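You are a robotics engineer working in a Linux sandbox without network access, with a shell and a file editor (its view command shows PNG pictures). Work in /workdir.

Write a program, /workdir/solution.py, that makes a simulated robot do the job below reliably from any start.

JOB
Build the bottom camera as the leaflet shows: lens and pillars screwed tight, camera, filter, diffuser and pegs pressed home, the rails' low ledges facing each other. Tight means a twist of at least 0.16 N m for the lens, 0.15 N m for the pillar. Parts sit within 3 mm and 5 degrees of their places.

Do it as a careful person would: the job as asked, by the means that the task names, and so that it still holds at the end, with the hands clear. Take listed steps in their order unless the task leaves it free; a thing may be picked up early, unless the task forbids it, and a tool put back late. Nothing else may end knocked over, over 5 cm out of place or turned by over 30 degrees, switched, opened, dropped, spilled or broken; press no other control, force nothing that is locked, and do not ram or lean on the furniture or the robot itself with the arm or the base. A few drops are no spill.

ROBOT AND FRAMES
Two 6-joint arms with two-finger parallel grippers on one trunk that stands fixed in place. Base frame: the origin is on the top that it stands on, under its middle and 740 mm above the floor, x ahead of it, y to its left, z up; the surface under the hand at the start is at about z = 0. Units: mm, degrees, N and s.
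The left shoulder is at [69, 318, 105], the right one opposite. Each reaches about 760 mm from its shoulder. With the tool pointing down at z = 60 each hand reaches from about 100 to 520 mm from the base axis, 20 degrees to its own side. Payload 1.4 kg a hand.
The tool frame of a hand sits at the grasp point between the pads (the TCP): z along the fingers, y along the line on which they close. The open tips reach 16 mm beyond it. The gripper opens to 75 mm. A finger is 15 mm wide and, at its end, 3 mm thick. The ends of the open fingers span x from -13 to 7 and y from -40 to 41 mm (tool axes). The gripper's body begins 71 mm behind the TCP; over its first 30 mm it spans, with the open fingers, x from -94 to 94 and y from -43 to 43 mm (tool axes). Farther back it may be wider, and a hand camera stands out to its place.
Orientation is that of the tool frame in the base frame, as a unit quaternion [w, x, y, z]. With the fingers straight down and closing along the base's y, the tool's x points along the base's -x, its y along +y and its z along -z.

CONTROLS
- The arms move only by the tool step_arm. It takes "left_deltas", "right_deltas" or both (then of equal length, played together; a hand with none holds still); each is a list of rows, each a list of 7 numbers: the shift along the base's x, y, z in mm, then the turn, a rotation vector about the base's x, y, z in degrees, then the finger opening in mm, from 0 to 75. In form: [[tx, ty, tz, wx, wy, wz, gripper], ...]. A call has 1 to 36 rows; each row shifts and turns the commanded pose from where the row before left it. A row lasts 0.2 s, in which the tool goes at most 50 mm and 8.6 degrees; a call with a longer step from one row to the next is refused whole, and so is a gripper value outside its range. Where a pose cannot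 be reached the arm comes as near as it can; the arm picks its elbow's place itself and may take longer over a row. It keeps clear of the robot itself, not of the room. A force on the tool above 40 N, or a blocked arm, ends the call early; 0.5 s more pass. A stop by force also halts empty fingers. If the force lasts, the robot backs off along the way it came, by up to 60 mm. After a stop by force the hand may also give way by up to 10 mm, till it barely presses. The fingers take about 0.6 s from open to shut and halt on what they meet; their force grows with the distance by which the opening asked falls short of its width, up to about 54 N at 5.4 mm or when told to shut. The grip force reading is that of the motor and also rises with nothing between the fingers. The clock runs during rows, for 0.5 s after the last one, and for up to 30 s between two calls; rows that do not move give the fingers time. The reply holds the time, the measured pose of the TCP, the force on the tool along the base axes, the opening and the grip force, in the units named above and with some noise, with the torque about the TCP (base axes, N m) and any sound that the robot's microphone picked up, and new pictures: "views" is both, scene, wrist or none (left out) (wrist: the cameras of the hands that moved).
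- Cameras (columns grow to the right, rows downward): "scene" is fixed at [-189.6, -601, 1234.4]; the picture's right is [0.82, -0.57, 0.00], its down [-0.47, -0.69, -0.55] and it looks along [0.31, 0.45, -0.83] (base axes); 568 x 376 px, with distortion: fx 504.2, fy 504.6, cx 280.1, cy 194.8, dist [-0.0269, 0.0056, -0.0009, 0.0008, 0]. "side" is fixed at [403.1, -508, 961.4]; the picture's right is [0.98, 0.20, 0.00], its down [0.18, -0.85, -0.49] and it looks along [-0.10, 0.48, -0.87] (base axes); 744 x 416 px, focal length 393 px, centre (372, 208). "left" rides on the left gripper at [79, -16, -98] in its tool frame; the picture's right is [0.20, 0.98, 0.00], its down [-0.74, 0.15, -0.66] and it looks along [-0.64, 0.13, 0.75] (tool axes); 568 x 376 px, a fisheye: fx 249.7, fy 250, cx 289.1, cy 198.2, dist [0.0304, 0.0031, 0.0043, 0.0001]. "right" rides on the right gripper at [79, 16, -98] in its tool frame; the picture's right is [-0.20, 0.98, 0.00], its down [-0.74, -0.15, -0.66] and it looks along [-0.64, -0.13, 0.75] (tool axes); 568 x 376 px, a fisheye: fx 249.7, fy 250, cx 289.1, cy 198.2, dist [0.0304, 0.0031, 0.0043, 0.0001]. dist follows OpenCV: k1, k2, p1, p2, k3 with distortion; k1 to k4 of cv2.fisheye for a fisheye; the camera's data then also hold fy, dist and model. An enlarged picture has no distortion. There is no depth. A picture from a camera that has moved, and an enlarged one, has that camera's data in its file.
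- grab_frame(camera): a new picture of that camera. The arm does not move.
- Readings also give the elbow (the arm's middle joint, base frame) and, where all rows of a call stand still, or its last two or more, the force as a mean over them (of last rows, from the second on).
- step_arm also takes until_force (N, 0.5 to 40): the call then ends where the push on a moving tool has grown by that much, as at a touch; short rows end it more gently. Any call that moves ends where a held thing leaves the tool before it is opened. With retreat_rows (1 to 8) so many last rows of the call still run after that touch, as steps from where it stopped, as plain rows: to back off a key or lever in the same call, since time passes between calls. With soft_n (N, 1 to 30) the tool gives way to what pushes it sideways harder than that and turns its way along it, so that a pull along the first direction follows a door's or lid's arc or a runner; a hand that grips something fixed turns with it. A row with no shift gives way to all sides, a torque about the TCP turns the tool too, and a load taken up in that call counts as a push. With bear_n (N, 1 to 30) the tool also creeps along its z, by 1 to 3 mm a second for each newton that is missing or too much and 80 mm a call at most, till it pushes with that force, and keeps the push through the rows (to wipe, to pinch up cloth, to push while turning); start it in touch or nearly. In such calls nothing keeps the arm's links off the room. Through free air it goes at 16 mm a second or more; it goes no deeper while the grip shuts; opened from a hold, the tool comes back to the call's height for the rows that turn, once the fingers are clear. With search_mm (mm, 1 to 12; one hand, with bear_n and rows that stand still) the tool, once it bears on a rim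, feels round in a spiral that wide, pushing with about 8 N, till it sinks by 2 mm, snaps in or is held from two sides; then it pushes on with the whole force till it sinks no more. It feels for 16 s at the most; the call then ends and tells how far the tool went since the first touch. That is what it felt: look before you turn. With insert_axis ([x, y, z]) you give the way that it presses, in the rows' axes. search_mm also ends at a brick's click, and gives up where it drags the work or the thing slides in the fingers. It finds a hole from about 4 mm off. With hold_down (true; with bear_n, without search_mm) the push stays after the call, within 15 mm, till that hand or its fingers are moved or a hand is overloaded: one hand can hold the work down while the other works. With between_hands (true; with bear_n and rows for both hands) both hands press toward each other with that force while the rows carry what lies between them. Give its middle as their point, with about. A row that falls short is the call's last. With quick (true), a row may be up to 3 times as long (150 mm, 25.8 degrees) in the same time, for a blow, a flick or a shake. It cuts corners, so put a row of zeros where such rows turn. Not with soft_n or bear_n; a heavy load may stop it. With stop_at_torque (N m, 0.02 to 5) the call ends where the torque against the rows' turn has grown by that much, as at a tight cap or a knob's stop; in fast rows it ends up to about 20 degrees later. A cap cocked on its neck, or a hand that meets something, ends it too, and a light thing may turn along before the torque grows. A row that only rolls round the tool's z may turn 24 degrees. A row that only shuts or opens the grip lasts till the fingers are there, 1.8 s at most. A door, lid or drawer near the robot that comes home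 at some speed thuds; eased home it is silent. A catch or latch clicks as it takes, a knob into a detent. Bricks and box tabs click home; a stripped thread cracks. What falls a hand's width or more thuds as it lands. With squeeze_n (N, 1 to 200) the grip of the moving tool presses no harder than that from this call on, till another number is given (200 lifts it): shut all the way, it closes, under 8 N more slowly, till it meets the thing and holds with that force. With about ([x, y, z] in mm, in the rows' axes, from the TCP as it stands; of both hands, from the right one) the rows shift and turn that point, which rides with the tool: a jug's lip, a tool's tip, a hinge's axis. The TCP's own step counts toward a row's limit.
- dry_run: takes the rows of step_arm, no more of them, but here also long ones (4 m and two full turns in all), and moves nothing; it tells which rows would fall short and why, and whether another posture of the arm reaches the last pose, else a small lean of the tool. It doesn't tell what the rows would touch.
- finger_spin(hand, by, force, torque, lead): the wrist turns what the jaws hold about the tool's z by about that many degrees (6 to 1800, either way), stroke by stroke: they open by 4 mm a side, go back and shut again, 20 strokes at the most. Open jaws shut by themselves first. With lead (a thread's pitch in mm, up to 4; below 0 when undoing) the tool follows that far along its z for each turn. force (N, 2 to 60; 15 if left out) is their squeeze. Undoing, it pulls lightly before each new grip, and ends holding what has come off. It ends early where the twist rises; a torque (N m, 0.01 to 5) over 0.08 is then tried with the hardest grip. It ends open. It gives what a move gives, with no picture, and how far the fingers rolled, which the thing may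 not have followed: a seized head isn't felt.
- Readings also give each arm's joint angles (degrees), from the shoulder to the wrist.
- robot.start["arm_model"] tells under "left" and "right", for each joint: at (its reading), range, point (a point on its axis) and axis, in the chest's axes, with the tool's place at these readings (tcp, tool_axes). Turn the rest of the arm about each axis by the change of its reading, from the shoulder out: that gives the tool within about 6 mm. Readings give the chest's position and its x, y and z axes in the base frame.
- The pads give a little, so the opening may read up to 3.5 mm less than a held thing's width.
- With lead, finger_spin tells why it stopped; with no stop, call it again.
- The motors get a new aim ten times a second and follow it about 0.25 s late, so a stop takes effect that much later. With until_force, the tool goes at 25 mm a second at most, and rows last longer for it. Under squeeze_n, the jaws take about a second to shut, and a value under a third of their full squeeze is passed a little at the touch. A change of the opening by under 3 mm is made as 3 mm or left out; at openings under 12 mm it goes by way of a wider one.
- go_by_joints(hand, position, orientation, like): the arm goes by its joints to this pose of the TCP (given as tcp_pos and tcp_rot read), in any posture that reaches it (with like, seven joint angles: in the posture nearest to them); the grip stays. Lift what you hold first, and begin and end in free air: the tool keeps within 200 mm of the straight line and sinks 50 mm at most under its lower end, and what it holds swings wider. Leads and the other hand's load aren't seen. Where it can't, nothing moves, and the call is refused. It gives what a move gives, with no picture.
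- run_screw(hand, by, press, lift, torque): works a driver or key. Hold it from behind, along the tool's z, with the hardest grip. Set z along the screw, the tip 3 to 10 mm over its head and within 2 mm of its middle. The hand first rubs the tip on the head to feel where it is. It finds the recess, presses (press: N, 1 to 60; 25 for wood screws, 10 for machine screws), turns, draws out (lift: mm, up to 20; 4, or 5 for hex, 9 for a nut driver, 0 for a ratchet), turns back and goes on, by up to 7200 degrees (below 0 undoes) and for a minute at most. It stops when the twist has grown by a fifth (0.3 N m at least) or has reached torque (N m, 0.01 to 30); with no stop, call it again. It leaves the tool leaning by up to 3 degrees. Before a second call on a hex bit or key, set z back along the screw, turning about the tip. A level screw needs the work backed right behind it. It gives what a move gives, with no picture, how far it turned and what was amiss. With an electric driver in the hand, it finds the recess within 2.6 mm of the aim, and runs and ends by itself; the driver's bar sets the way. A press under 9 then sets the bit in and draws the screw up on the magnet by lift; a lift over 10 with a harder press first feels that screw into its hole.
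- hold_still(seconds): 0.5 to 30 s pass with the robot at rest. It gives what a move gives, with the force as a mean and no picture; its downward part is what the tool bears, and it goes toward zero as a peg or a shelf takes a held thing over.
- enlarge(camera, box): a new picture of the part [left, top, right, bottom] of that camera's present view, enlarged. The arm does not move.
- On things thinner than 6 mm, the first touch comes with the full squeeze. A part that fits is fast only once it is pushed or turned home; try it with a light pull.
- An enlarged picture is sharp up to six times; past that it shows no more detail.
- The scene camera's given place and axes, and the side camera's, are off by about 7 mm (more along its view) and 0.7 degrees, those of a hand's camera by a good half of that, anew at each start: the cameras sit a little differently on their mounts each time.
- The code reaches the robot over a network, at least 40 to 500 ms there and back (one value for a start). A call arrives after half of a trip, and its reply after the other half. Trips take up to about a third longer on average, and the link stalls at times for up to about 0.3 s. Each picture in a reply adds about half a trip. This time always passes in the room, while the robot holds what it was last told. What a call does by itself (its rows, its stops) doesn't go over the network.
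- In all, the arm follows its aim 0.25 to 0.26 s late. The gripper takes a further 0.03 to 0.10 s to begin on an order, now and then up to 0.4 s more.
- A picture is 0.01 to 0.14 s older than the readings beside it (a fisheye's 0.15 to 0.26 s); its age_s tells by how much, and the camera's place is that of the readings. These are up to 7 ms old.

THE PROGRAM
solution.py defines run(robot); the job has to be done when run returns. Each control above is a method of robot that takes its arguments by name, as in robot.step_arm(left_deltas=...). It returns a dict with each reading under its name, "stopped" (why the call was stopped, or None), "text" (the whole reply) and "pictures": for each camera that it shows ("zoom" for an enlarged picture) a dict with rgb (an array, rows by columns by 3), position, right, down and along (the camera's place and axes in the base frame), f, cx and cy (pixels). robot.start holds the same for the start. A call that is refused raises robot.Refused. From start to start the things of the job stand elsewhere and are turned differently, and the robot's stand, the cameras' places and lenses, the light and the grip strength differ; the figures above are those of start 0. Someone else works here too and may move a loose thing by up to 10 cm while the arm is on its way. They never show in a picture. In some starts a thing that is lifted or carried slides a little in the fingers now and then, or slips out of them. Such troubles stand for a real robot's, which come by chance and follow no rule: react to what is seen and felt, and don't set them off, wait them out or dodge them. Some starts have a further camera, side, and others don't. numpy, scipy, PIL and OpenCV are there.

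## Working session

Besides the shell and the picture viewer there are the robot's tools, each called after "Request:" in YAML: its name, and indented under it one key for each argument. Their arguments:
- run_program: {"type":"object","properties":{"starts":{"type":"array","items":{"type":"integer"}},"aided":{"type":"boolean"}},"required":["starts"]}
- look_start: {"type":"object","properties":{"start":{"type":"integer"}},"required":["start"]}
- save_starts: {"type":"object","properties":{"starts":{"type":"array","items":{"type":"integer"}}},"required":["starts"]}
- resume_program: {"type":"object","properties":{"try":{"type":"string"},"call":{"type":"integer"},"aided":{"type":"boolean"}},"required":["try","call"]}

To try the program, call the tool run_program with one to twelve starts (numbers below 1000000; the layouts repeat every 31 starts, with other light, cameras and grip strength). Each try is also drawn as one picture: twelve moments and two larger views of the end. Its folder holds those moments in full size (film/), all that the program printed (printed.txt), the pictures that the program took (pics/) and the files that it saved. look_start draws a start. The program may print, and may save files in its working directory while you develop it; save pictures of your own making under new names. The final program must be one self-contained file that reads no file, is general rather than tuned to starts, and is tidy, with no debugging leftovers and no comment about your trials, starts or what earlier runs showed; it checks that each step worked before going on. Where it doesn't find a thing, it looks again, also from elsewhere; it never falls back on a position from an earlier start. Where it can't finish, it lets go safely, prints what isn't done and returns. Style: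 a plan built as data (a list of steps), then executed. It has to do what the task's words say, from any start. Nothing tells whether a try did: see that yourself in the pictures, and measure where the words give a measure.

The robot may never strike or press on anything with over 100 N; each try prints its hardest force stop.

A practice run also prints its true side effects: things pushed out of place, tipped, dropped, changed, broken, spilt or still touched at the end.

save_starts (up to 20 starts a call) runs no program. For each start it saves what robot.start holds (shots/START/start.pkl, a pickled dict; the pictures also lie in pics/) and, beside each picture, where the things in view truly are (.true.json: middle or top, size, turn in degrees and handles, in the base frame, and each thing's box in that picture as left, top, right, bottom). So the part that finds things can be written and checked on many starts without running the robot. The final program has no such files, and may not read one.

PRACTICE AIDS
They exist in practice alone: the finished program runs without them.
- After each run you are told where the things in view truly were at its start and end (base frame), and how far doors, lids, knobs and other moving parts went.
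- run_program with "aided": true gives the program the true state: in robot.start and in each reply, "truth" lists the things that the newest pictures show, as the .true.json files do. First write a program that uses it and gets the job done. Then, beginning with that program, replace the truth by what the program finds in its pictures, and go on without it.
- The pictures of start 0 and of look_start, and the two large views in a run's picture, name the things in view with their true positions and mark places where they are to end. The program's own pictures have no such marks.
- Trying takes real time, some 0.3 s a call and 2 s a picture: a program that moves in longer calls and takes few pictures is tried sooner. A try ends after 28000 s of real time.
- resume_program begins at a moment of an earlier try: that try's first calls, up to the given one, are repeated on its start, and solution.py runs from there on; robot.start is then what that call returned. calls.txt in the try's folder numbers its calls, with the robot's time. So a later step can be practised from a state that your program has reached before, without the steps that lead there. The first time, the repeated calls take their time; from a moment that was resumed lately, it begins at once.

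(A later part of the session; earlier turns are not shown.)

```bash
cd /workdir/dev; cat src/3_vision.py
```

```text
# ---------------------------------------------------------------- estimation

class Unknown:
    """Six numbers of the filter's state: a pose within a parent, or six joint offsets."""

    def __init__(self, state, value, sigma, parent=None):
        self.state, self.value, self.parent = state, value, parent
        self.index = slice(len(state.covariance), len(state.covariance) + 6)
        state.unknowns.append(self)
        state.covariance = np.pad(state.covariance, (0, 6))
        self.loosen(sigma)

    def spread(self, sigma):
        """The covariance that goes with six standard deviations."""
        return np.diag(np.square(sigma))

    def loosen(self, sigma, keep=1):
        """Keeps a share of the present uncertainty and adds to it."""
        covariance = self.state.covariance
        covariance[self.index] *= keep
        covariance[:, self.index] *= keep
        covariance[self.index, self.index] += self.spread(sigma)

    def reset(self, value, sigma, parent=None):
        self.value, self.parent = value, parent
        self.loosen(sigma, 0)

    def nudge(self, d):
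        self.value = self.value + d if self.value.ndim == 1 else nudged(self.value, d)

    @property
    def pose(self):
        return self.parent.pose @ self.value if self.parent else self.value

    def jacobian(self):
        """How the state moves this frame, as a motion of the base frame."""
        outer = self.parent.pose if self.parent else np.eye(4)
        J = self.parent.jacobian() if self.parent else np.zeros((6, len(self.state.covariance)))
        J[:, self.index] += adjoint(outer @ pose(self.value[:3, 3]))
        return J


class State:
    """An error-state Kalman filter."""

    def __init__(self):
        self.unknowns, self.covariance = [], np.zeros((0, 0))

    @contextmanager
    def undone(self):
        """Whatever is added or learnt within this block is forgotten after it."""
        unknowns, covariance = [(each, each.value) for each in self.unknowns], self.covariance.copy()
        yield
        self.unknowns, self.covariance = [each for each, _ in unknowns], covariance
        for each, value in unknowns:
            each.value = value

    def relative(self, camera, part):
        """A part's pose in a camera, with Jacobian and covariance in the part's own axes."""
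        J = adjoint(inv(part.pose)) @ (part.jacobian() - camera.jacobian())
        return inv(camera.pose) @ part.pose, J, J @ self.covariance @ J.T

    def update(self, J, information, pull, noise):
        """Takes in the likelihood exp(pull.d - d.information.d / 2), blurred by noise, of d = J x."""
        blur = inv(np.eye(6) + information @ noise)
        information, pull, cross = blur @ information, blur @ pull, self.covariance @ J.T
        gain = cross @ inv(np.eye(6) + information @ J @ cross)
        self.covariance -= gain @ information @ cross.T
        self.covariance = (self.covariance + self.covariance.T) / 2
        change = gain @ pull
        for unknown in self.unknowns:
            unknown.nudge(change[unknown.index])


@dataclass
class Fit:
    """A shape's pose in a camera, as its edges in one picture tell it."""
    pose: np.ndarray
    points: np.ndarray  # the shape's edge points that are in view
    hits: np.ndarray    # from 0 to 1: how well each of them lies on an edge in the picture
    share: float        # what share of all its edge points they are
    cover: float        # and of as many as were expected in view
    information: np.ndarray
    pull: np.ndarray
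    surprise: float     # squared distance from the expected pose, in standard deviations

    @property
    def quality(self):
        return self.hits.mean()

    @property
    def merit(self):
        """The quality, less what is owed to having few points in view."""
        return 0.25 + (self.quality - 0.25) * min(1, self.cover)

    def evidence(self, rival, detail):
        """What the edge points that two fits don't share say for this one and against its rival."""
        apart = norm(self.points[:, None] - rival.points, axis=2) > detail
        return (self.hits[apart.all(1)] - 0.45).sum() - (rival.hits[apart.all(0)] - 0.45).sum()


def contrast(gradient, colour_weight):
    grey = gradient.mean(-1, keepdims=True)
    return np.sqrt(grey[..., 0] ** 2 + colour_weight * ((gradient - grey) ** 2).sum(-1))


class View:
    """One picture of a hand's camera, whole (fisheye) or enlarged (pinhole)."""

    def __init__(self, picture):
        self.rgb, self.maps = picture["rgb"], {}
        self.size = np.array(self.rgb.shape[1::-1])
        self.focal = np.array([picture["f"], picture.get("fy", picture["f"])])
        self.centre = np.array([picture["cx"], picture["cy"]])
        self.fisheye = list(picture["dist"]) if picture.get("model") == "fisheye" else None
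        self.read_pose = from_axes(*(picture[key] for key in ("position", "right", "down", "along")))
        self.image = cv2.GaussianBlur(np.sqrt(self.rgb.astype(np.float32) * 160 + 400), (0, 0), 0.8)

    def pixels(self, points):
        if self.fisheye is None:
            return points[..., :2] / np.maximum(points[..., 2:], 1e-3) * self.focal + self.centre
        angle = np.arctan2(norm(points[..., :2], axis=-1), points[..., 2])
        bent = angle * np.polyval([*self.fisheye[::-1], 1], angle ** 2)
        return unit(points[..., :2]) * bent[..., None] * self.focal + self.centre

    def rays(self, uv):
        """The inverse of pixels()."""
        flat, angles = (uv - self.centre) / self.focal, np.linspace(0, 1.5, 60)
        if self.fisheye is None:
            return unit(np.c_[flat, np.ones(len(flat))])
        angle = np.interp(norm(flat, axis=-1), angles * np.polyval([*self.fisheye[::-1], 1], angles ** 2), angles)
        return np.concatenate([unit(flat) * np.sin(angle)[..., None], np.cos(angle)[..., None]], -1)

    def shows(self, points, border=4):
        uv = self.pixels(points)
        return (unit(points)[..., 2] > 0.45) & ((uv > border) & (uv < self.size - 1 - border)).all(-1)

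    def project_edges(self, T, points, along):
        """Pixels and pixel normals of edge points."""
        uv = self.pixels(apply(T, points))
        tangent = unit(self.pixels(apply(T, points + 0.1 * along)) - uv)
        return uv, tangent[..., ::-1] * (1, -1)

    def edge_jacobian(self, T, points, uv, normals):
        moved = self.pixels(apply(T @ motion(0.01 * np.eye(6)), points))
        return ((moved - uv) * normals).sum(-1).T / 0.01

    def edges_across(self, uv, normals, reach):
        """Offsets and strengths of the three clearest picture edges along each normal."""
        steps = np.arange(-reach - 2, reach + 3)
        lines = uv[:, None] + steps[:, None] * normals[:, None]
        sideways = normals[:, None, ::-1] * (1, -1)
        profile = sum(cv2.remap(self.image, (lines + k * sideways).astype(np.float32), None,
                                cv2.INTER_LINEAR, borderMode=cv2.BORDER_REPLICATE) for k in (-2, 0, 2))
        slope = contrast((profile[:, 2:] - profile[:, :-2]) / 6, 4)
        before, here, after = slope[:, :-2], slope[:, 1:-1], slope[:, 2:]
        strength = np.where((here >= before) & (here > after) & (here > 1.2), here, 0)
        offset = steps[2:-2] + (before - after) / np.minimum(before - 2 * here + after, -1e-6) / 2
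        best = np.argsort(-strength, axis=1)[:, :3]
        return (np.take_along_axis(np.where(strength > 0, offset, 1e3), best, 1),
                np.take_along_axis(strength, best, 1))

    def stripes(self, T, radius, z0, z1):
        """How clearly a cylinder at T shows lines along it, between two heights."""
        points = radius * unit(inv(T)[:3, 3] * (1, 1, 0)) + np.outer(np.linspace(z0, z1, 9), EZ)
        reach = int(radius / 2 * self.focal[0] / norm(T[:3, 3])) + 1
        return np.log1p(self.edges_across(*self.project_edges(T, points, EZ), reach)[1][:, 2].mean())

    def edge_maps(self, scale):
        """Blurred maps of the edges of eight directions, in a picture scaled down."""
        if scale in self.maps:
            return self.maps[scale]
        image = cv2.resize(self.image, None, fx=scale, fy=scale, interpolation=cv2.INTER_AREA)
        dx, dy = cv2.Sobel(image, -1, 1, 0) / 8, cv2.Sobel(image, -1, 0, 1) / 8
        slopes = [contrast(dx * np.cos(a) + dy * np.sin(a), 25) for a in np.arange(8) * np.pi / 8]
        maps = np.array([np.clip((slopes[k] - slopes[k - 4] - 1) / 6, 0, 1) for k in range(8)], np.float32)
        maps = np.array([cv2.GaussianBlur(m, (0, 0), 1.2) for m in maps])
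        maps[:, [0, -1]] = maps[:, :, [0, -1]] = 0
        self.maps[scale] = maps
        return maps

    def search(self, T, covariance, points, along, spread):
        """A few poses near T that put the edge points on picture edges; a random search."""
        scale = 2 ** min(0, round(2 * np.log2(max(5 / spread, 0.7 * norm(T[:3, 3]) / self.focal[0]))) / 2)
        maps, root = self.edge_maps(scale), np.linalg.cholesky(covariance)
        pick = RANDOM.permutation(len(points))[:70]
        best = np.zeros((1, 6))
        for count, width in ((1200, 1.2), (700, 0.4), (400, 0.15)):
            tried = best[RANDOM.integers(len(best), size=count)] + width * RANDOM.normal(size=(count, 6))
            tried[:len(best)] = best
            uv, normals = self.project_edges(T @ motion(tried @ root.T), points[pick], along[pick])
            direction = np.round(np.arctan2(normals[..., 1], normals[..., 0]) * 8 / np.pi).astype(int) % 8
            u, v = ((uv + 0.5) * scale).astype(int).clip(0, np.array(maps.shape[:0:-1]) - 1).transpose(2, 0, 1)
            score = maps[direction, v, u].mean(1) - 0.001 * (tried ** 2).sum(1)
            best = tried[np.argsort(-score)[:20]]
        return list(T @ motion(best[[0, 2, 8]] @ root.T)), 2.5 / scale

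    def fit(self, shape, expected, covariance, hidden):
        """Fits a shape near an expected pose; hidden() masks points that other things cover."""
        def visible(T):
            points, along = shape.edges(inv(T)[:3, 3], self.focal[0])
            shown = self.shows(apply(T, points))
            shown[shown] = ~hidden(apply(T, points[shown]))
            return points[shown], along[shown], shown.mean()

        def refine(T, reach):
            for reach in np.ceil([reach + tolerance, reach / 2 + tolerance, 2 + tolerance]).astype(int):
                points, along, share = visible(T)
                if len(points) < 12:
                    return None
                uv, normals = self.project_edges(T, points, along)
                offsets, strengths = self.edges_across(uv, normals, reach)
                J, so_far = self.edge_jacobian(T, points, uv, normals), twist(inv(expected) @ T)
                d, rows = np.zeros(6), np.arange(len(points))
                for width in np.geomspace(reach, max(reach / 4, tolerance), 5):
                    misses = (offsets - (J @ d)[:, None]) / width
                    weights = np.minimum(strengths / 6, 1) / (1 + misses ** 2) ** 2
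                    chosen = weights.argmax(1)
                    weight, offset = weights[rows, chosen] / width ** 2, offsets[rows, chosen]
                    information, pull = J.T @ (J * weight[:, None]), J.T @ (weight * offset)
                    d = np.linalg.solve(information + prior, pull - prior @ so_far)
                T = T @ motion(d)
            on_edge = np.abs(offsets - (J @ d)[:, None]) < tolerance
            hits = (on_edge * np.minimum(strengths / 3, 1)).max(1)
            return Fit(T, apply(T, points), hits, share, len(points) / count, information,
                       pull + information @ so_far, (so_far + d) @ prior @ (so_far + d))

        points, along, _ = visible(expected)
        if (count := len(points)) < 12:
            return None
        covariance = covariance + 0.01 * np.eye(6)
        prior = inv(covariance)
        tolerance = 0.6 + 0.12 * self.focal[0] / norm(expected[:3, 3])
        J = self.edge_jacobian(expected, points, *self.project_edges(expected, points, along))
        spread = np.sqrt(((J @ covariance) * J).sum(1).mean())
        fits = [refine(expected, min(2.5 * spread, 10))]
        for _ in range((1 if self.fisheye else 3) if spread > 2.5 else 0):
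            starts, reach = self.search(expected, covariance, points, along, spread)
            fits += [refine(T, reach) for T in starts]
            if any(fit and fit.quality > 0.58 for fit in fits):
                break
        return max(filter(None, fits), key=lambda fit: fit.merit - 0.002 * fit.surprise, default=None)
```

```bash
cd /workdir/runs; sed -n '2155,2300p' 042_start19/log.txt | grep -v "obs \(plate\|pillar\|peg\|base\|ring\|diff\)" | grep -v " miss " | cut -c1-220 | head -70; echo; sed -n '2233,2330p' 042_start17/log.txt | grep -v "obs \(plate\|pillar\|peg\|base\|ring\|diff\)" | cut -c1-220
```

```text
[1254 3450] TROUBLE the arm was stopped: stopped in row 10 (right hand): the force on the tool passed its limit at 40 N (the readings are from after the stop); the commanded pose is now the measured one
[1262 3463]      obs rail OK  q0.72 v1.0 s1 [ 0.74 -0.52 -0.09 -0.13 -0.11 -0.  ] 0.86s
[1265 3470]      obs rail OK  q0.92 v1.0 s3 [ 0.29 -1.23  1.22  0.14 -0.31 -0.03] 0.73s
[1268 3474]      obs rail OK  q0.79 v1.0 s1 [ 0.14 -0.96  0.36  0.32 -0.21  0.06] 0.44s
[1268 3474]      obs rail OK  q0.68 v1.0 s2 [ 0.15 -1.08  0.45  0.51 -0.3   0.04] 0.22s
[1268 3474]      obs rail OK  q0.63 v1.0 s3 [ 0.59 -0.29 -1.88  0.29 -0.07  0.02] 0.21s
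[1268 3474]      obs rail OK  q0.47 v1.0 s1 [ 1.26  0.21 -0.57  0.28 -0.11  0.01] 0.50s
[1268 3474]      obs rail OK  q0.62 v1.0 s1 [-0.23 -0.08 -1.25 -0.04  0.03 -0.08] 0.20s
[1268 3474]      obs rail OK  q0.69 v1.0 s2 [-1.36 -1.44 -0.23  0.41 -0.13  0.12] 0.22s
[1268 3474]      obs rail OK  q0.49 v1.0 s4 [ 0.05 -0.3  -1.87  0.34 -0.12  0.06] 0.54s
[1268 3474]      obs rail OK  q0.54 v1.0 s4 [ 2.44  3.52 -0.52  0.39 -0.08  0.21] 0.56s
[1268 3474]    CONFIRM rail [ 588.61 -304.51    6.85] 1 [0.79 0.68 0.63 0.47 0.62 0.69 0.49 0.54] [  0.    23.2  -10.5   36.05   2.35   9.9   21.64  31.22]
[1268 3474]      obs rail OK  q0.63 v1.0 s3 [ 0.6   0.56 -1.66  0.27 -0.11 -0.01] 0.25s
[1268 3474] SPARE rail right 10 10.5
[1271 3488]      obs rail OK  q0.59 v0.7 s2 [-0.49  0.95 -1.19 -0.26  0.15  0.31] 0.36s
[1273 3491]      obs rail OK  q0.58 v0.7 s0 [ 0.35 -0.06 -0.07  0.01 -0.01 -0.02] 0.67s
[1275 3495]      obs rail OK  q0.60 v0.6 s0 [ 0.09  0.15  0.08 -0.05  0.06  0.02] 0.64s
[1277 3500]      obs rail OK  q0.57 v0.6 s8 [-1.24 -2.34  0.46  0.12 -0.03 -0.12] 0.86s
[1279 3504]      obs rail OK  q0.43 v0.5 s0 [ 0.59  0.58  0.07 -0.01  0.05 -0.12] 1.25s
[1281 3508]      obs rail OK  q0.50 v0.5 s0 [-0.31  1.03  0.22  0.11  0.16 -0.08] 1.27s
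[1282 3512] TROUBLE the rail is not between the fingers
[1290 3524]      obs rail OK  q0.56 v1.0 s3 [ 0.84  3.76 -1.24 -0.36  0.76 -0.62] 1.56s
[1293 3532]      obs rail OK  q0.49 v1.0 s3 [ 2.27  2.97 -0.36 -0.78  0.23  0.21] 1.87s
[1296 3540]      obs rail OK  q0.56 v1.0 s10 [ 0.94  3.21 -1.03  0.6  -0.12  0.1 ] 0.93s
[1299 3544]      obs rail OK  q0.52 v1.0 s3 [ 2.07  1.08  0.95  0.43 -0.4  -0.05] 0.68s
[1299 3544]      obs rail OK  q0.44 v1.0 s3 [ 2.04  1.01  0.73  0.49 -0.23 -0.1 ] 0.56s
[1299 3544]      obs rail OK  q0.83 v1.0 s4 [ 0.77  3.03 -1.29 -0.15 -0.03 -0.11] 0.18s
[1299 3544]      obs rail OK  q0.68 v1.0 s4 [ 0.85  2.95 -1.41 -0.2  -0.03 -0.1 ] 0.22s
[1299 3544]      obs rail OK  q0.30 v1.0 s1 [ 1.9   0.05  0.47 -0.11 -0.05  0.16] 0.61s
[1299 3544]      obs rail OK  q0.45 v1.0 s11 [ 4.58  4.1  -1.76  0.65  0.34 -0.49] 0.59s
[1299 3544]      obs rail OK  q0.75 v1.0 s4 [ 2.51  1.54  1.41 -0.32 -0.41  0.04] 0.25s
[1299 3544]      obs rail OK  q0.29 v1.0 s8 [ 3.32  4.21  1.81 -0.04 -0.52  0.08] 0.58s
[1299 3544]    CONFIRM rail [ 589.51 -302.13    7.9 ] 1 [0.52 0.44 0.83 0.68 0.3  0.45 0.75 0.29] [ 20.21  25.42   4.    15.24  80.69  47.26 -27.7   47.06]
[1299 3544]      obs rail OK  q0.76 v1.0 s3 [ 2.13 -0.86  1.42 -0.32 -0.4   0.24] 0.20s
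[1299 3544] ROUTE rail [('right', 14, array([281., 209.,   0.,   0.,   0.,  19.])), ('left', 14, array([392.,  -8., 149.,   0.,   0., -90.]))] 20.0
[1302 3563]      obs rail OK  q0.71 v1.0 s3 [-0.02 -1.13  0.98 -0.14 -0.36 -0.26] 0.42s
[1304 3567]      obs rail OK  q0.71 v1.0 s2 [-0.32  0.25  0.6   0.22 -0.29  0.03] 0.73s
[1306 3571]      obs rail OK  q0.70 v1.0 s1 [-0.03  0.22  0.42 -0.15 -0.12  0.06] 0.71s
[1307 3576]    TEXT step_arm stopped in row 10 (right hand): the force on the tool passed its limit at 40 N (the readings are from after the stop); the commanded pose is now the measured one
[1307 3576] TROUBLE the arm was stopped: stopped in row 10 (right hand): the force on the tool passed its limit at 40 N (the readings are from after the stop); the commanded pose is now the measured one
[1315 3588]      obs rail OK  q0.71 v1.0 s6 [-0.08  2.68 -0.31  0.31 -0.22  0.2 ] 0.80s
[1318 3596]      obs rail OK  q0.56 v1.0 s3 [-0.38 -1.28  0.23  0.65 -0.47  0.15] 1.82s
[1321 3601]      obs rail OK  q0.65 v1.0 s2 [ 0.22 -0.17  0.44  0.53 -0.36 -0.02] 0.42s
[1321 3601]      obs rail OK  q0.51 v1.0 s2 [ 0.16 -0.3   0.6   0.51 -0.29  0.08] 0.53s
[1321 3601]      obs rail OK  q0.50 v1.0 s4 [ 0.25  0.35 -2.    0.09  0.09 -0.06] 0.54s
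[1321 3601]      obs rail OK  q0.46 v1.0 s1 [-0.48  0.24 -0.88 -0.08  0.11 -0.1 ] 0.52s
[1321 3601]      obs rail OK  q0.59 v1.0 s1 [-0.79  0.58 -0.46  0.24 -0.1  -0.16] 0.17s
[1321 3601]      obs rail OK  q0.40 v1.0 s1 [ 0.88 -1.32  0.29  0.13 -0.09 -0.1 ] 0.64s
[1321 3601]      obs rail OK  q0.33 v1.0 s2 [ 0.89 -0.26 -0.99  0.3  -0.02  0.39] 0.49s
[1321 3601]      obs rail OK  q0.60 v1.0 s6 [ 1.13  4.77 -0.51  0.36 -0.06  0.15] 0.35s
[1321 3601]    CONFIRM rail [ 590.82 -300.69    6.73] 1 [0.65 0.51 0.5  0.46 0.59 0.4  0.33 0.6 ] [ 0.   22.8  22.63 14.79 15.6   0.37 11.7  20.6 ]
[1323 3613]      obs rail OK  q0.62 v1.0 s0 [ 0.67 -0.2   0.13  0.09 -0.25  0.03] 0.41s
[1323 3613]      obs rail OK  q0.44 v1.0 s1 [ 0.66 -0.32 -0.25 -0.38 -0.13  0.08] 0.57s
[1323 3613]      obs rail OK  q0.55 v1.0 s2 [ 0.27 -0.84  1.41 -0.22 -0.2   0.08] 0.54s
[1323 3613]      obs rail OK  q0.47 v1.0 s1 [ 0.2  -0.92  1.21 -0.18 -0.17  0.07] 0.45s
[1323 3613]      obs rail OK  q0.73 v1.0 s4 [ 1.09  1.3  -2.18  0.1   0.11 -0.17] 0.15s
[1323 3613]      obs rail OK  q0.69 v1.0 s8 [ 0.92  0.73 -3.08  0.23  0.33 -0.33] 0.16s
[1323 3613]      obs rail OK  q0.57 v1.0 s4 [ 2.08  3.64  0.86 -0.03  0.14 -0.17] 0.41s
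[1323 3613]      obs rail OK  q0.53 v1.0 s2 [ 1.79  3.09  0.04 -0.13  0.02 -0.04] 0.42s
[1323 3613]    CONFIRM rail [ 590.82 -300.69    6.73] 1 [0.62 0.44 0.55 0.47 0.73 0.69 0.57 0.53] [ 1.78 39.63 56.03 32.42 15.6   6.99 24.63 14.76]
[1325 3623]      obs rail OK  q0.83 v1.0 s2 [-0.7   1.28  1.32  0.39 -0.32  0.69] 0.42s
[1325 3623]      obs rail OK  q0.65 v1.0 s3 [-0.69  1.23  1.38  0.52 -0.33  0.71] 0.21s
[1325 3623]      obs rail OK  q0.65 v1.0 s2 [-0.43  2.08 -1.06  0.23  0.09  0.73] 0.17s
[1325 3623]      obs rail OK  q0.48 v1.0 s2 [-0.14  2.83  0.18  0.24 -0.03  0.77] 0.43s
[1325 3623]      obs rail OK  q0.59 v1.0 s5 [-0.85  0.82 -2.13  0.42  0.14  0.82] 0.17s
[1325 3623]      obs rail OK  q0.77 v1.0 s4 [-0.83  0.75 -1.93  0.42  0.11  0.8 ] 0.22s
[1325 3623]      obs rail OK  q0.49 v1.0 s2 [-0.38  2.02 -0.84  0.24 -0.04  0.7 ] 0.59s
[1325 3623]      obs rail OK  q0.48 v1.0 s8 [ 1.23  6.32 -0.8   0.38  0.1   0.8 ] 0.52s
[1325 3623]    CONFIRM rail [ 590.82 -300.69    6.73] 1 [0.83 0.65 0.65 0.48 0.59 0.77 0.49 0.48] [ 1.78 74.38 70.16 65.9  27.9  26.44 85.09 81.7 ]
[1325 3623]      obs rail OK  q0.83 v1.0 s2 [ 0.03  0.66  1.3   0.35 -0.33  0.04] 0.20s

[1476 3272] TROUBLE the arm was stopped: stopped in row 9 (left hand): the force on the tool passed its limit at 40 N (the readings are from after the stop); the commanded pose is now the measured one
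[1484 3282]      obs rail OK  q0.85 v1.0 s2 [-0.88  0.38 -0.57  0.28 -0.26  0.07] 0.71s
[1487 3286]      obs rail OK  q0.84 v1.0 s13 [-1.41  3.02  2.33  0.77 -0.34  0.24] 0.85s
[1490 3290]      obs rail OK  q0.95 v1.0 s4 [ 0.25  0.29  1.94  0.01 -0.05  0.4 ] 0.48s
[1490 3290]      obs rail OK  q0.63 v1.0 s2 [ 0.4   0.3   1.5   0.01 -0.16  0.42] 0.20s
[1490 3290]      obs rail OK  q0.59 v1.0 s0 [-0.05 -0.05 -0.57 -0.01  0.05  0.4 ] 0.22s
[1490 3290]      obs rail OK  q0.57 v1.0 s1 [-0.04  0.04 -0.83 -0.01  0.04  0.39] 0.54s
[1490 3290]      obs rail OK  q0.94 v1.0 s1 [ 0.34 -0.68  0.83  0.01 -0.02  0.4 ] 0.17s
[1490 3290]      obs rail OK  q0.96 v1.0 s2 [ 0.39 -0.77  1.15  0.02 -0.4   0.4 ] 0.22s
[1490 3290]      obs rail OK  q0.72 v1.0 s6 [ 5.    0.97 -0.2   0.04 -0.31  0.39] 0.19s
[1490 3290]      obs rail OK  q0.71 v1.0 s6 [ 5.01 -0.13 -0.48  0.02 -0.21  0.39] 0.21s
[1490 3290]    CONFIRM rail [504.06 186.92   6.63] 1 [0.95 0.63 0.59 0.57 0.94 0.96 0.72 0.71] [-28.    24.35  17.13  41.12  16.1    4.    10.45  33.97]
[1490 3290]      obs rail OK  q0.95 v1.0 s4 [ 0.02  0.96  1.93  0.02 -0.05  0.03] 0.22s
[1490 3290] ROUTE rail [('left', 14, array([212., -36., 148.,  -0.,   0., -55.]))] 6.4
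[1493 3300]      obs rail OK  q0.84 v1.0 s5 [-1.71 -0.09 -0.77 -0.01  0.5  -0.02] 0.69s
[1493 3300]       miss [ 0.96  8.79 13.85  0.37 -0.5   0.25] sag [0. 0. 0. 0. 0. 0.]
[1495 3303]      obs rail OK  q0.86 v1.0 s11 [-0.68 -1.21  0.78  0.29  0.2  -0.23] 0.81s
[1495 3303]       miss [-0.67 -1.36 -5.47 -0.2   0.63 -0.18] sag [ 0.28  0.57 -0.08  0.05  0.13 -0.07]
[1495 3303]       miss [-0.89 10.76 21.34 -0.2   0.63 -0.18] sag [ 0.28  0.57 -0.08  0.05  0.13 -0.07]
[1497 3306]      obs rail OK  q0.81 v1.0 s3 [-0.83 -0.37  0.21  0.25  0.16 -0.12] 0.53s
[1497 3306]      obs rail OK  q0.78 v0.4 s1 [-1.09 -0.29 -0.02 -0.16 -0.13 -0.12] 0.05s
[1497 3306]       miss [-0.77  2.28 -3.21 -0.25  0.36  0.49] sag [ 0.2   0.58  0.27 -0.21  0.18 -0.  ]
[1499 3309]      obs rail OK  q0.82 v1.0 s7 [-0.63 -0.85 -0.02  0.29  0.16 -0.08] 0.66s
[1499 3309]      obs rail OK  q0.81 v0.4 s2 [-0.4  -0.35 -0.35 -0.13 -0.13 -0.03] 0.04s
[1499 3309]       miss [ 0.36  2.08 -1.09 -0.21  0.11  0.41] sag [ 0.12  0.57  0.41 -0.37  0.19  0.12]
[1501 3312]      obs rail OK  q0.84 v1.0 s6 [-0.77 -0.13 -0.61  0.03  0.16  0.09] 0.68s
[1501 3312]       miss [-0.4   0.08  0.81 -0.17  0.11 -0.01] sag [ 0.12  0.58  0.35 -0.18  0.28  0.06]
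[1504 3317]      obs rail OK  q0.71 v0.7 s1 [ 0.03 -0.39  0.55  0.23  0.27  0.15] 0.29s
[1504 3317]      obs rail OK  q0.76 v0.1 s4 [ 1.18 -0.42  1.4  -0.26 -0.06  0.24] 0.05s
[1507 3325]      obs rail OK  q0.73 v0.7 s1 [ 0.26 -0.33 -0.13 -0.08 -0.2  -0.08] 0.65s
[1507 3325]       miss [-3.19 -1.73  8.59 -0.09  0.43  0.08] sag [0. 0. 0. 0. 0. 0.]
[1509 3330]      obs rail OK  q0.71 v0.7 s0 [ 0.22 -0.2  -0.12 -0.05 -0.15 -0.02] 0.07s
[1509 3330]       miss [-0.76 -0.82 -1.22  0.32  0.23  0.  ] sag [ 0.08  0.43 -0.51  0.42  0.16  0.09]
[1511 3333]      obs rail OK  q0.71 v0.7 s0 [ 0.14 -0.13 -0.08 -0.04 -0.15 -0.01] 0.07s
[1511 3333]       miss [ 0.78  0.9  -1.55 -0.27 -0.21 -0.  ] sag [ 0.01  0.26 -0.14  0.14  0.2   0.03]
[1513 3336]      obs rail OK  q0.72 v0.7 s0 [ 0.13 -0.11 -0.06 -0.02 -0.14 -0.01] 0.07s
[1513 3336]       miss [-0.67 -0.98 -0.1   0.    0.07  0.01] sag [ 0.1   0.35 -0.19  0.12  0.22  0.05]
[1515 3339]      obs rail OK  q0.72 v0.7 s0 [ 0.09 -0.07 -0.05 -0.05 -0.17 -0.01] 0.07s
[1515 3339]       miss [ 0.37  0.72 -0.4   0.02 -0.02  0.23] sag [ 0.11  0.38 -0.25  0.21  0.13  0.11]
[1515 3339]    REL hover [-0.41  0.63 14.61  0.03 -0.    0.23] rail [216, -37, 172] yaw -55 tilt 0 z [163, 180]
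[1518 3344]      obs rail OK  q0.75 v0.7 s0 [ 0.1  -0.01 -0.17  0.03 -0.06  0.09] 0.60s
[1518 3344]    REL down [-0.77  0.14  0.08 -0.26  0.05  0.46] rail [215, -38, 157] yaw -55 tilt 0 z [149, 165]
[1521 3350]      obs rail OK  q0.67 v0.9 s2 [-1.39 -0.5   1.12 -0.42  0.27 -0.2 ] 0.43s
[1521 3350]    REL END [-0.29 -0.27  0.07 -0.34 -0.13 -0.13] rail [215, -38, 157] yaw -55 tilt 0 z [149, 165]
[1521 3350] CHECKPOINT c15
[1521 3350] STEP 15 rail cpu 729 MB 115
[1521 3350] ROUTE rail [('right', 15, array([ 316.,  174.,    0.,   -0.,   -0., -156.])), ('left', 10, array([166., -68., 149.,   0.,   0., 125.]))] 15.0
[1526 3371]      obs rail BAD q0.13 v0.9 s31 [33.31  2.65  1.23  0.01 -0.09 23.91] 1.58s
[1527 3371]      obs rail BAD q0.09 v1.0 s17 [-27.     9.09   0.37  -0.02   0.08  -7.12] 1.71s
[1527 3371] TROUBLE the rail is not where it was
[1535 3384]      obs rail BAD q0.11 v1.0 s19 [30.03  5.22  0.65  0.08 -0.17 -6.85] 1.81s
[1538 3391]      obs rail BAD q0.12 v1.0 s25 [-31.54   4.44  -0.42   0.06   0.13 -20.79] 1.51s
[1541 3396]      obs rail BAD q0.09 v1.0 s20 [-30.97   1.21   0.23   0.02   0.13  -8.32] 1.89s
[1544 3402]      obs rail OK  q0.93 v1.0 s4 [-0.49  0.92  0.44 -0.21 -0.81 -1.26] 0.27s
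[1544 3402]      obs rail OK  q0.42 v1.0 s2 [-0.45  0.92  0.61 -0.19 -0.6  -1.29] 0.63s
[1544 3402]      obs rail OK  q0.50 v1.0 s0 [-0.77  1.67  0.18 -0.1  -0.15 -1.42] 0.62s
[1544 3402]      obs rail OK  q0.50 v1.0 s2 [-0.44  1.2  -1.46 -0.    0.09 -1.26] 0.53s
[1544 3402]      obs rail OK  q0.80 v1.0 s1 [-1.04 -0.52 -0.41 -0.11 -0.29 -1.22] 0.23s
[1544 3402]      obs rail OK  q0.85 v1.0 s0 [-0.33  1.82  0.35  0.01  0.17 -1.32] 0.21s
[1544 3402]      obs rail OK  q0.46 v1.0 s2 [-1.25  0.32 -1.25  0.14  0.3  -1.28] 0.55s
[1544 3402]      obs rail OK  q0.55 v1.0 s0 [ 3.99  0.27  0.33  0.04  0.07 -1.24] 0.46s
[1544 3402]    CONFIRM rail [445.07 -96.26   6.81] 0.84 [0.93 0.42 0.5  0.5  0.8  0.85 0.46 0.55] [ 0.   51.38 43.36 29.41 20.17 32.27 76.53 46.7 ]
[1544 3402]      obs rail OK  q0.93 v1.0 s3 [ 0.71 -0.17  0.41 -0.22 -0.78 -0.02] 0.13s
```

```bash
cd /workdir/runs; grep -h "CONFIRM rail" 042_start*/log.txt | cut -c1-220
```

```text
[84 287]    CONFIRM rail [ 461.58 -167.49    6.81] 0.56 [0.9  0.62] [ 0.   48.27]
[86 289]    CONFIRM rail [ 459.27 -187.41    6.81] 0.53 [0.88 0.67] [ 0.  37.4]
[88 293]    CONFIRM rail [ 473.22 -469.81    6.82] 0.59 [0.89 0.59] [ 0.   62.19]
[87 282]    CONFIRM rail [515.15 -22.07   6.81] 0.49 [0.89 0.61] [ 0.  56.3]
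[89 284]    CONFIRM rail [499.77 -50.18   6.81] 0.42 [0.87 0.73] [ 0.  37.3]
[92 294]    CONFIRM rail [511.15 170.58   6.81] 0.46 [0.84 0.63] [ 0.   37.77]
[1490 3290]    CONFIRM rail [504.06 186.92   6.63] 1 [0.95 0.63 0.59 0.57 0.94 0.96 0.72 0.71] [-28.    24.35  17.13  41.12  16.1    4.    10.45  33.97]
[1544 3402]    CONFIRM rail [445.07 -96.26   6.81] 0.84 [0.93 0.42 0.5  0.5  0.8  0.85 0.46 0.55] [ 0.   51.38 43.36 29.41 20.17 32.27 76.53 46.7 ]
[85 285]    CONFIRM rail [138.82 -21.72   6.8 ] 0.64 [0.86 0.66] [ 0.   30.71]
[88 295]    CONFIRM rail [447.41 122.38   6.8 ] 0.57 [0.64 0.42] [ 0.   46.14]
[84 337]    CONFIRM rail [474.2   14.33   6.81] 0.55 [0.86 0.71] [ 0.  36.2]
[87 348]    CONFIRM rail [ 595.11 -306.88    6.81] 0.57 [0.77 0.41] [ 0.   52.66]
[1268 3474]    CONFIRM rail [ 588.61 -304.51    6.85] 1 [0.79 0.68 0.63 0.47 0.62 0.69 0.49 0.54] [  0.    23.2  -10.5   36.05   2.35   9.9   21.64  31.22]
[1299 3544]    CONFIRM rail [ 589.51 -302.13    7.9 ] 1 [0.52 0.44 0.83 0.68 0.3  0.45 0.75 0.29] [ 20.21  25.42   4.    15.24  80.69  47.26 -27.7   47.06]
[1321 3601]    CONFIRM rail [ 590.82 -300.69    6.73] 1 [0.65 0.51 0.5  0.46 0.59 0.4  0.33 0.6 ] [ 0.   22.8  22.63 14.79 15.6   0.37 11.7  20.6 ]
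[1323 3613]    CONFIRM rail [ 590.82 -300.69    6.73] 1 [0.62 0.44 0.55 0.47 0.73 0.69 0.57 0.53] [ 1.78 39.63 56.03 32.42 15.6   6.99 24.63 14.76]
[1325 3623]    CONFIRM rail [ 590.82 -300.69    6.73] 1 [0.83 0.65 0.65 0.48 0.59 0.77 0.49 0.48] [ 1.78 74.38 70.16 65.9  27.9  26.44 85.09 81.7 ]
[84 292]    CONFIRM rail [ 496.17 -134.69    6.81] 0.54 [0.94 0.57] [ 0.   73.84]
[86 296]    CONFIRM rail [ 396.66 -354.42    6.81] 0.54 [0.77 0.31] [ 0.   49.85]
[81 288]    CONFIRM rail [ 457.53 -177.55    6.81] 0.6 [0.95 0.73] [ 0.   66.19]
[84 298]    CONFIRM rail [444.98  34.62   6.8 ] 0.54 [0.9  0.61] [ 0.   61.03]
[88 334]    CONFIRM rail [ 425.03 -158.3     6.81] 0.57 [0.92 0.69] [ 0.   59.36]
[91 345]    CONFIRM rail [483.05  44.11   6.81] 0.57 [0.83 0.56] [ 0.   52.47]
[88 297]    CONFIRM rail [477.94  33.88   6.81] 0.56 [0.8 0.5] [ 0.  39.9]
[91 308]    CONFIRM rail [ 477.38 -227.63    6.82] 0.5 [0.86 0.57] [ 0.   38.93]
[86 342]    CONFIRM rail [224.96  12.83   6.81] 0.67 [0.98 0.69] [ 0.   59.59]
[88 348]    CONFIRM rail [475.67 242.73   6.81] 0.57 [0.93 0.69] [ 0.   36.38]
[86 329]    CONFIRM rail [439.57 186.9    6.81] 0.55 [0.9  0.66] [ 0.   54.26]
[88 333]    CONFIRM rail [398.78  40.05   6.81] 0.59 [0.86 0.39] [ 0. 57.]
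[140 451]    CONFIRM rail [ 446.05 -158.19    6.85] 1 [0.45 0.96 0.43 0.4  0.88 0.92 0.45 0.5 ] [46.75  0.   58.91 82.74 35.33 23.23 41.28 53.91]
[360 961]    CONFIRM rail [397.84 -77.87   6.76] 1 [0.9  0.61 0.47 0.56 0.6  0.72 0.42 0.47] [ 0.   45.72 82.91 38.08 58.22 41.55 98.06 45.43]
[370 982]    CONFIRM rail [397.82 -77.85   6.74] 1 [0.93 0.65 0.63 0.6  0.94 0.96 0.69 0.71] [-19.85  25.69  16.1   39.14  16.1    4.    21.72   5.87]
[387 1021]    CONFIRM rail [398.04 -77.86   6.77] 1 [0.69 0.53 0.51 0.44 0.71 0.64 0.4  0.43] [-21.7   -4.41   8.46   2.34   4.    12.81  37.33   5.54]
[417 1087]    CONFIRM rail [446.14 -86.99   6.81] 0.83 [0.34 0.34 0.63 0.47 0.36 0.64 0.68 0.86] [86.37 62.95 33.34 58.92 34.14  8.34 27.55  4.  ]
[419 1100]    CONFIRM rail [446.14 -86.99   6.81] 0.83 [0.46 0.45 0.53 0.54 0.49 0.39 0.59 0.69] [86.37 62.95 33.34 58.92 34.14  8.34 27.55  4.  ]
[421 1109]    CONFIRM rail [446.14 -86.99   6.81] 0.83 [0.37 0.31 0.51 0.26 0.29 0.39 0.59 0.68] [86.37 62.95 33.34 58.92 34.14  8.34 27.55  4.  ]
[423 1118]    CONFIRM rail [446.14 -86.99   6.81] 0.83 [0.37 0.33 0.6  0.58 0.42 0.44 0.62 0.87] [168.53 132.39  68.01  85.61  54.06  35.34  53.38   4.  ]
[808 1934]    CONFIRM rail [ 498.72 -318.58    6.81] 0.83 [0.8  0.47 0.44 0.34 0.87 0.81 0.37 0.38] [-3.8  20.64 25.81 32.46  4.   17.75 58.05 42.88]
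[810 1945]    CONFIRM rail [ 498.72 -318.58    6.81] 0.83 [0.67 0.32 0.38 0.31 0.83 0.7  0.34 0.35] [-17.96  66.25  48.89  59.68   4.    29.45 116.36  94.46]
[86 283]    CONFIRM rail [ 481.22 -177.03    6.81] 0.6 [0.92 0.62] [ 0.   63.63]
[88 286]    CONFIRM rail [ 473.87 -368.4     6.8 ] 0.53 [0.91 0.42] [ 0.   45.64]
[133 394]    CONFIRM rail [ 462.98 -108.02    6.81] 0.81 [0.89 0.66 0.44 0.56 0.49 0.71 0.4  0.37] [  0.    49.43  89.44  47.85  66.23  53.1  104.55  69.97]
[167 475]    CONFIRM rail [209.16 299.13   6.81] 0.74 [0.35 0.47 0.38 0.34 0.78 0.98 0.5  0.58] [53.99 33.01 87.02 82.85 13.8   4.   53.73 50.95]
[195 532]    CONFIRM rail [393.42 314.38   6.81] 0.83 [0.34 0.45 0.95 1.   0.79 0.83 0.68 0.69] [70.34 66.36 10.    4.   43.05 50.2  56.05 67.7 ]
[197 540]    CONFIRM rail [393.42 314.38   6.81] 0.83 [0.46 0.41 0.77 0.95 0.61 0.4  0.52 0.62] [124.2   89.28  33.57   4.    93.26  99.27 114.89 114.77]
[228 609]    CONFIRM rail [332.81 281.18   6.81] 0.83 [0.4  0.46 0.56 0.72 0.56 0.49 0.39 0.28] [22.79 42.22 19.3   4.   26.59 38.83 41.85 46.87]
[257 675]    CONFIRM rail [298.14 152.59   6.81] 0.85 [0.48 0.3  0.87 1.   0.63 0.75 0.74 0.74] [24.2  53.2   6.    4.   47.2  28.67 32.16 13.41]
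[259 685]    CONFIRM rail [298.14 152.59   6.81] 0.85 [0.34 0.25 0.78 0.98 0.6  0.39 0.56 0.64] [ 85.57 167.42  30.27   4.   102.85  81.34  86.01  62.42]
[286 741]    CONFIRM rail [299.34 150.04   6.81] 0.8 [0.49 0.45 0.95 1.   0.41 0.58 0.65 0.62] [69.09 59.04 10.    4.   48.12 68.11 81.43 54.61]
[288 752]    CONFIRM rail [299.34 150.04   6.81] 0.8 [0.32 0.36 0.8  1.   0.53 0.58 0.53 0.66] [146.82 151.05  32.97   4.    83.7   95.52 147.32  98.01]
[296 770]    CONFIRM rail [300.2  149.83   7.01] 1 [1.   0.95 0.25 0.34 0.68 0.61 0.6  0.6 ] [ 4.    6.1  70.15 58.78 53.81 58.56 73.7  45.04]
[298 780]    CONFIRM rail [300.2  149.83   7.01] 1 [1.   0.79 0.36 0.35 0.66 0.52 0.57 0.51] [  4.    29.45 163.95 134.27  99.22 124.07 100.54  81.48]
[327 853]    CONFIRM rail [197.29 -90.65   6.81] 0.84 [0.63 0.84 0.44 0.46 0.63 0.52 0.43 0.65] [50.39  0.   59.75 73.96 30.38 32.65 34.17 12.28]
[625 1470]    CONFIRM rail [ 350.64 -184.13   19.17] 0.8 [0.84 0.67 0.4  0.48 0.57 0.62 0.52 0.54] [ 0.   50.84 81.95 35.66 46.06 38.05 32.27 38.96]
[654 1546]    CONFIRM rail [363.92 279.75   6.88] 1 [0.89 0.61 0.33 0.34 0.63 0.71 0.28 0.37] [  0.    54.88  45.4   55.45  21.38  37.65 110.78  68.64]
[826 1987]    CONFIRM rail [392.6  -57.79  66.76] 0.51 [0.25 0.11 0.14 0.18 0.3  0.28 0.16 0.11] [4. 4. 4. 4. 4. 4. 4. 4.]
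[828 1996]    CONFIRM rail [ 465.81 -109.78   24.01] 0.46 [0.25 0.31 0.41 0.36 0.4  0.36 0.38 0.24] [0. 0. 4. 4. 4. 4. 4. 4.]
[830 2007]    CONFIRM rail [ 465.81 -109.78   24.01] 0.46 [0.28 0.29 0.4  0.47 0.38 0.32 0.4  0.35] [ 3.01 22.94 25.9   4.   32.47 13.25 13.26 16.45]
[832 2021]    CONFIRM rail [ 465.81 -109.78   24.01] 0.46 [0.16 0.45 0.19 0.31 0.37 0.47 0.6  0.54] [34.02 48.44 57.63 30.12 56.8  26.45 13.26 20.55]
[834 2035]    CONFIRM rail [ 465.81 -109.78   24.01] 0.46 [0.47 0.49 0.51 0.46 0.55 0.51 0.52 0.45] [26.56 61.34 63.05 33.29 56.8  37.7  18.31 27.25]
[855 2080]    CONFIRM rail [ 497.35 -151.24    6.81] 0.75 [0.46 0.44 0.96 0.99 0.63 0.63 0.79 0.78] [44.1  58.68  7.3   4.   66.89 66.88 30.58 36.74]
[857 2090]    CONFIRM rail [ 497.35 -151.24    6.81] 0.75 [0.34 0.6  0.61 0.87 0.5  0.59 0.77 0.82] [44.1  58.68  7.3   4.   66.89 66.88 30.58 36.74]
[859 2097]    CONFIRM rail [ 497.35 -151.24    6.81] 0.75 [0.47 0.56 0.97 1.   0.58 0.63 0.73 0.67] [102.49 102.45   3.15   4.    91.48 115.36  76.48  72.23]
[861 2107]    CONFIRM rail [ 497.35 -151.24    6.81] 0.75 [0.47 0.46 0.58 0.82 0.51 0.58 0.59 0.62] [102.49 102.45   3.15   4.    91.48 115.36  76.48  72.23]
[871 2124]    CONFIRM rail [ 497.55 -147.49    8.05] 1 [0.95 1.   0.62 0.75 0.85 0.84 0.49 0.35] [ 2.8   4.   47.03 28.34 -3.96 -3.86 22.58 78.61]
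[873 2131]    CONFIRM rail [ 497.55 -147.49    8.05] 1 [0.6  0.79 0.5  0.49 0.7  0.74 0.34 0.46] [ 2.8   4.   47.03 28.34 -3.96 -3.86 22.58 78.61]
[875 2139]    CONFIRM rail [ 497.55 -147.49    8.05] 1 [0.81 0.78 0.47 0.52 0.7  0.75 0.42 0.61] [ 2.8   4.   47.03 28.34 -3.96 -3.86 22.58 78.61]
[877 2147]    CONFIRM rail [ 497.55 -147.49    8.05] 1 [0.61 0.87 0.46 0.69 0.61 0.66 0.46 0.45] [ 2.8   4.   47.03 28.34 -3.96 -3.86 22.58 78.61]
[88 328]    CONFIRM rail [ 431.84 -280.94    6.81] 0.57 [0.89 0.59] [ 0.   62.01]
[90 330]    CONFIRM rail [ 428.78 -254.87    6.81] 0.59 [0.81 0.65] [ 0.   25.58]
[92 334]    CONFIRM rail [ 430.7  -468.92    6.81] 0.56 [0.68 0.48] [ 0.   40.34]
```

```bash
cd /workdir/runs; f() { sed -n "$2" 042_start$1/log.txt | grep -v "obs \(plate\|pillar\|peg\|base\|ring\|diff\|rail\)" | cut -c1-200; echo; }; f 24 '565,645p'; grep -E "^(12[6-9]|130) " 042_start24/texts.txt | cut -c1-300
```

```text
[117 417]      obs camera OK  q0.70 v0.9 s0 [-0.19 -0.02  0.15 -0.01  0.12  0.11] 0.06s
[117 417]       miss [ 1.49  2.23 -2.66  0.33  0.29  0.45] sag [-0.19  0.27  0.14 -0.18 -0.13  0.12]
[119 421]      obs camera OK  q0.68 v0.9 s0 [-0.16  0.03  0.13  0.06  0.09  0.07] 0.04s
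[119 421]       miss [ 0.36 -0.56 -0.4   0.    0.18 -0.07] sag [-0.24  0.37  0.11 -0.15 -0.01  0.01]
[119 421]    REL hover [ 0.38 -0.52 15.1  -0.01  0.18 -0.07] camera [296, 141, 51] yaw 86 tilt 0 z [28, 74]
[122 427]      obs camera OK  q0.69 v0.9 s0 [-0.14  0.02  0.13  0.    0.08  0.07] 0.67s
[122 427]    REL down [ 0.71 -0.46  1.45 -0.23 -0.41  0.21] camera [297, 141, 38] yaw 87 tilt 1 z [15, 61]
[123 430]    PUSH 10 [ 0.6  0.2 12.4] [298.26 141.53  44.24] 1
[124 432]    TEXT step_arm heard: snap
[124 432]    PUSH 16 [ 2.1 -1.1 17.6] [298.78 142.13  42.84] 0
[125 434]    EASED [-1.2  3.2  8.4] [297.98 140.6   43.12] 0
[129 441]      obs camera OK  q0.71 v0.9 s1 [-0.85 -0.88  0.74 -0.24  0.57  0.37] 0.28s
[129 441]    REL END [  -0.5     0.36    0.78    0.74    0.38 -179.63] camera [297, 141, 37] yaw 87 tilt 0 z [14, 59]
[129 441] CHECKPOINT c1
[129 441] STEP 1 lens cpu 185 MB 113
[129 441] ROUTE lens [('left', 24, array([257., 424.,   0.,   0.,   0., 115.])), ('left', 0, array([298., 142.,  56.,  -0.,   1.,  -3.]))] 15.6
[130 453] TROUBLE a place is out of reach
[138 466]      obs lens OK  q0.72 v1.0 s1 [-0.52  1.09 -0.08  0.26  0.11  0.05] 0.51s
[141 472]      obs lens OK  q0.63 v1.0 s3 [-1.7  -0.02 -0.58 -0.45  0.12 -0.3 ] 0.30s
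[144 476]      obs lens OK  q0.67 v1.0 s1 [ 0.56 -1.64  1.05 -0.2  -0.15 -0.53] 0.24s
[144 476]      obs lens OK  q0.50 v1.0 s7 [ 2.62 -6.93  0.45  0.06 -0.03  0.65] 0.39s
[144 476]    CONFIRM lens [553.07 472.98  16.97] 1 [0.67 0.5 ] [ 0.   16.77]
[144 476]      obs lens OK  q0.69 v1.0 s1 [ 0.09 -0.92  0.98 -0.33 -0.17  0.06] 0.15s
[144 476] ROUTE lens [('left', 24, array([ 274.,  301.,    0.,   -0.,   -0., -119.])), ('left', 0, array([298., 142.,  56.,  -0.,   1.,  -3.]))] 16.9
[145 488] TROUBLE a place is out of reach
[153 500]      obs lens OK  q0.66 v1.0 s3 [-0.46  1.98 -0.02 -0.11 -0.05 -0.04] 0.60s
[156 506]      obs lens OK  q0.68 v1.0 s1 [-0.7   1.39 -0.81 -0.06  0.12  0.29] 0.68s
[159 512]      obs lens OK  q0.80 v1.0 s1 [ 0.85  0.61  1.31  0.09 -0.11  0.91] 0.29s
[159 512]      obs lens OK  q0.53 v1.0 s5 [ 1.99 -4.56  0.9   0.12 -0.06  0.95] 0.52s
[159 512]    CONFIRM lens [553.23 472.5   17.  ] 1 [0.8  0.53] [ 0.   22.09]
[159 512]      obs lens OK  q0.80 v1.0 s1 [ 0.11  0.28  1.33  0.1  -0.09  0.09] 0.19s
[159 512] ROUTE lens [('left', 24, array([ 213.,  260.,    0.,   -0.,   -0., -142.])), ('left', 0, array([298., 141.,  56.,  -0.,   1.,  -4.]))] 17.4
[160 522] TROUBLE a place is out of reach
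[168 534]      obs lens OK  q0.82 v1.0 s4 [-2.25  1.49 -0.42  0.19  0.26 -0.03] 0.76s
[171 540]      obs lens OK  q0.65 v1.0 s2 [-0.53 -0.93  0.03 -0.4  -0.03 -0.51] 0.73s
[174 545]      obs lens OK  q0.64 v1.0 s1 [-0.28 -2.05 -0.5  -0.1   0.03 -1.09] 0.30s
[174 545]      obs lens OK  q0.45 v1.0 s5 [ 1.19 -5.55 -0.03 -0.08  0.01 -1.08] 0.53s
[174 545]    CONFIRM lens [553.23 473.03  17.04] 1 [0.64 0.45] [ 0.   12.01]
[174 545]      obs lens OK  q0.66 v1.0 s1 [ 0.14 -0.86 -0.66 -0.01  0.06 -0.22] 0.18s
[174 545] ROUTE lens [('left', 16, array([ 309.,  298.,   17., -111.,   29.,  111.])), ('left', 23, array([219., 384.,   0.,   0.,   0., 130.])), ('left', 0, array([298., 141.,  56.,  -0.,   1.,  -4.]
[177 568]      obs lens OK  q0.65 v1.0 s2 [-0.56 -1.41 -0.1  -0.29 -0.09  0.12] 0.26s
[177 568]       miss [-2.41 -1.23 15.24 -0.02 -0.05 -0.43] sag [0. 0. 0. 0. 0. 0.]
[179 572]      obs lens OK  q0.62 v1.0 s3 [ 5.09  2.95  1.07 -0.36 -0.11  0.01] 0.93s
[179 572]       miss [-8.04 -3.5  -8.16 -0.14  0.86  0.07] sag [-0.09  0.49  0.41 -0.2  -0.17 -0.02]
[181 576]      obs lens OK  q0.58 v1.0 s0 [-0.16  0.17  0.41 -0.04 -0.02 -0.19] 0.34s
[181 576]       miss [-1.55 -0.7  -3.48 -0.14  0.37  0.16] sag [-0.11  0.63  0.53 -0.25 -0.22 -0.04]
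[181 576]       miss [-7.64  3.03 26.17 -0.14  0.37  0.16] sag [-0.11  0.63  0.53 -0.25 -0.22 -0.04]
[183 581]      obs lens OK  q0.61 v1.0 s2 [-1.01 -0.68  0.29 -0.13 -0.07  0.3 ] 0.48s
[183 581]       miss [-0.18 -0.07 -0.72 -0.19  0.04 -0.08] sag [-0.16  0.61  0.67 -0.33 -0.17  0.03]
[186 586]      obs lens OK  q0.71 v0.9 s5 [ 0.46  1.36 -1.13  1.55  0.52  1.06] 0.42s
[188 594]      obs lens OK  q0.69 v0.9 s1 [-0.1   0.1  -0.08  0.14  0.25  0.05] 0.08s
[188 594]       miss [-1.3  -1.96 19.5  -0.03  0.46 -0.24] sag [0. 0. 0. 0. 0. 0.]
[190 598]      obs lens OK  q0.68 v0.9 s0 [-0.09  0.04 -0.    0.06  0.11 -0.07] 0.07s
[190 598]       miss [-0.42 -1.72  0.9  -0.02 -0.21 -0.23] sag [ 0.16 -0.16  0.02  0.1   0.01  0.03]
[194 607]      obs lens OK  q0.60 v1.0 s0 [-0.   -0.67  0.17 -0.01 -0.    0.13] 0.25s
[197 617]      obs lens OK  q0.70 v1.0 s3 [-0.61  0.08  1.05  0.24  0.46 -0.04] 0.41s
[197 617]       miss [-5.47  2.41 11.72 -0.24 -0.36  0.22] sag [0. 0. 0. 0. 0. 0.]
[199 622]      obs lens OK  q0.72 v1.0 s2 [-0.51 -0.29  0.74  0.06  0.11  0.38] 0.43s
[199 622]       miss [-0.38 -1.51  1.94 -0.23 -0.42 -0.48] sag [ 0.01 -0.49  0.02  0.32  0.31 -0.01]
[199 622]       miss [-12.59   5.45  27.    -0.23  -0.42  -0.48] sag [ 0.01 -0.49  0.02  0.32  0.31 -0.01]
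[201 626]      obs lens OK  q0.66 v1.0 s1 [ 0.28 -0.37  0.34  0.08  0.15 -0.54] 0.29s
[201 626]       miss [ 0.06 -0.48  1.86  0.17 -0.17  0.5 ] sag [ 0.1  -0.44 -0.07  0.35  0.27 -0.07]
[204 632]      obs lens OK  q0.65 v0.8 s2 [ 0.04  0.31 -0.92 -0.35 -0.51  0.22] 0.52s
[205 638]    TEXT step_arm stopped in row 8 (left hand): the held thing left the tool; the commanded pose is now the measured one
[205 638] TROUBLE the arm was stopped: stopped in row 8 (left hand): the held thing left the tool; the commanded pose is now the measured one
[214 652]      obs lens OK  q0.62 v1.0 s15 [-19.34  13.88  -0.75  -0.01   0.56   6.98] 1.24s
[217 658]      obs lens OK  q0.67 v1.0 s3 [-1.14 -1.33 -0.05 -0.11  0.16 -0.5 ] 0.76s

126 step_arm {'left_deltas': (3, [0.0, 0.0, 0.0, 0.0, 0.0, -0.0]), 'squeeze_n': 200} [] ('l', [29.6, 15.0, 0.0, 107.3, 58.4, 88.7, 25.8], [0.0, 0.6, 6.3], [0.19, 0.01, -0.07], 56.6)
127 step_arm {'left_deltas': (3, [0.0, 0.0, 0.0, 0.0, 0.0, -0.0]), 'squeeze_n': 200} [] ('l', [29.7, 15.0, 0.0, 107.3, 58.4, 88.7, 25.8], [-0.8, 0.4, 6.7], [0.16, 0.02, -0.09], 56.6)
128 step_arm {'left_deltas': (10, [0.8, -4.6, 62.5, -1.6, -1.3, -0.2])} [] ('l', [29.8, 13.1, 0.0, 99.8, 68.4, 88.6, 25.9], [0.6, 0.0, -1.8], [0.0, -0.05, -0.05], 56.6)
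129 enlarge {'camera': 'left'} []
130 step_arm {'left_deltas': (3, [0.0, 0.0, 0.0, -0.0, -0.0, -0.0]), 'squeeze_n': 200} [] ('l', [29.8, 13.0, 0.0, 99.6, 68.4, 88.5, 25.9], [-0.2, -0.5, -2.2], [0.01, -0.06, -0.01], 46.5)
```

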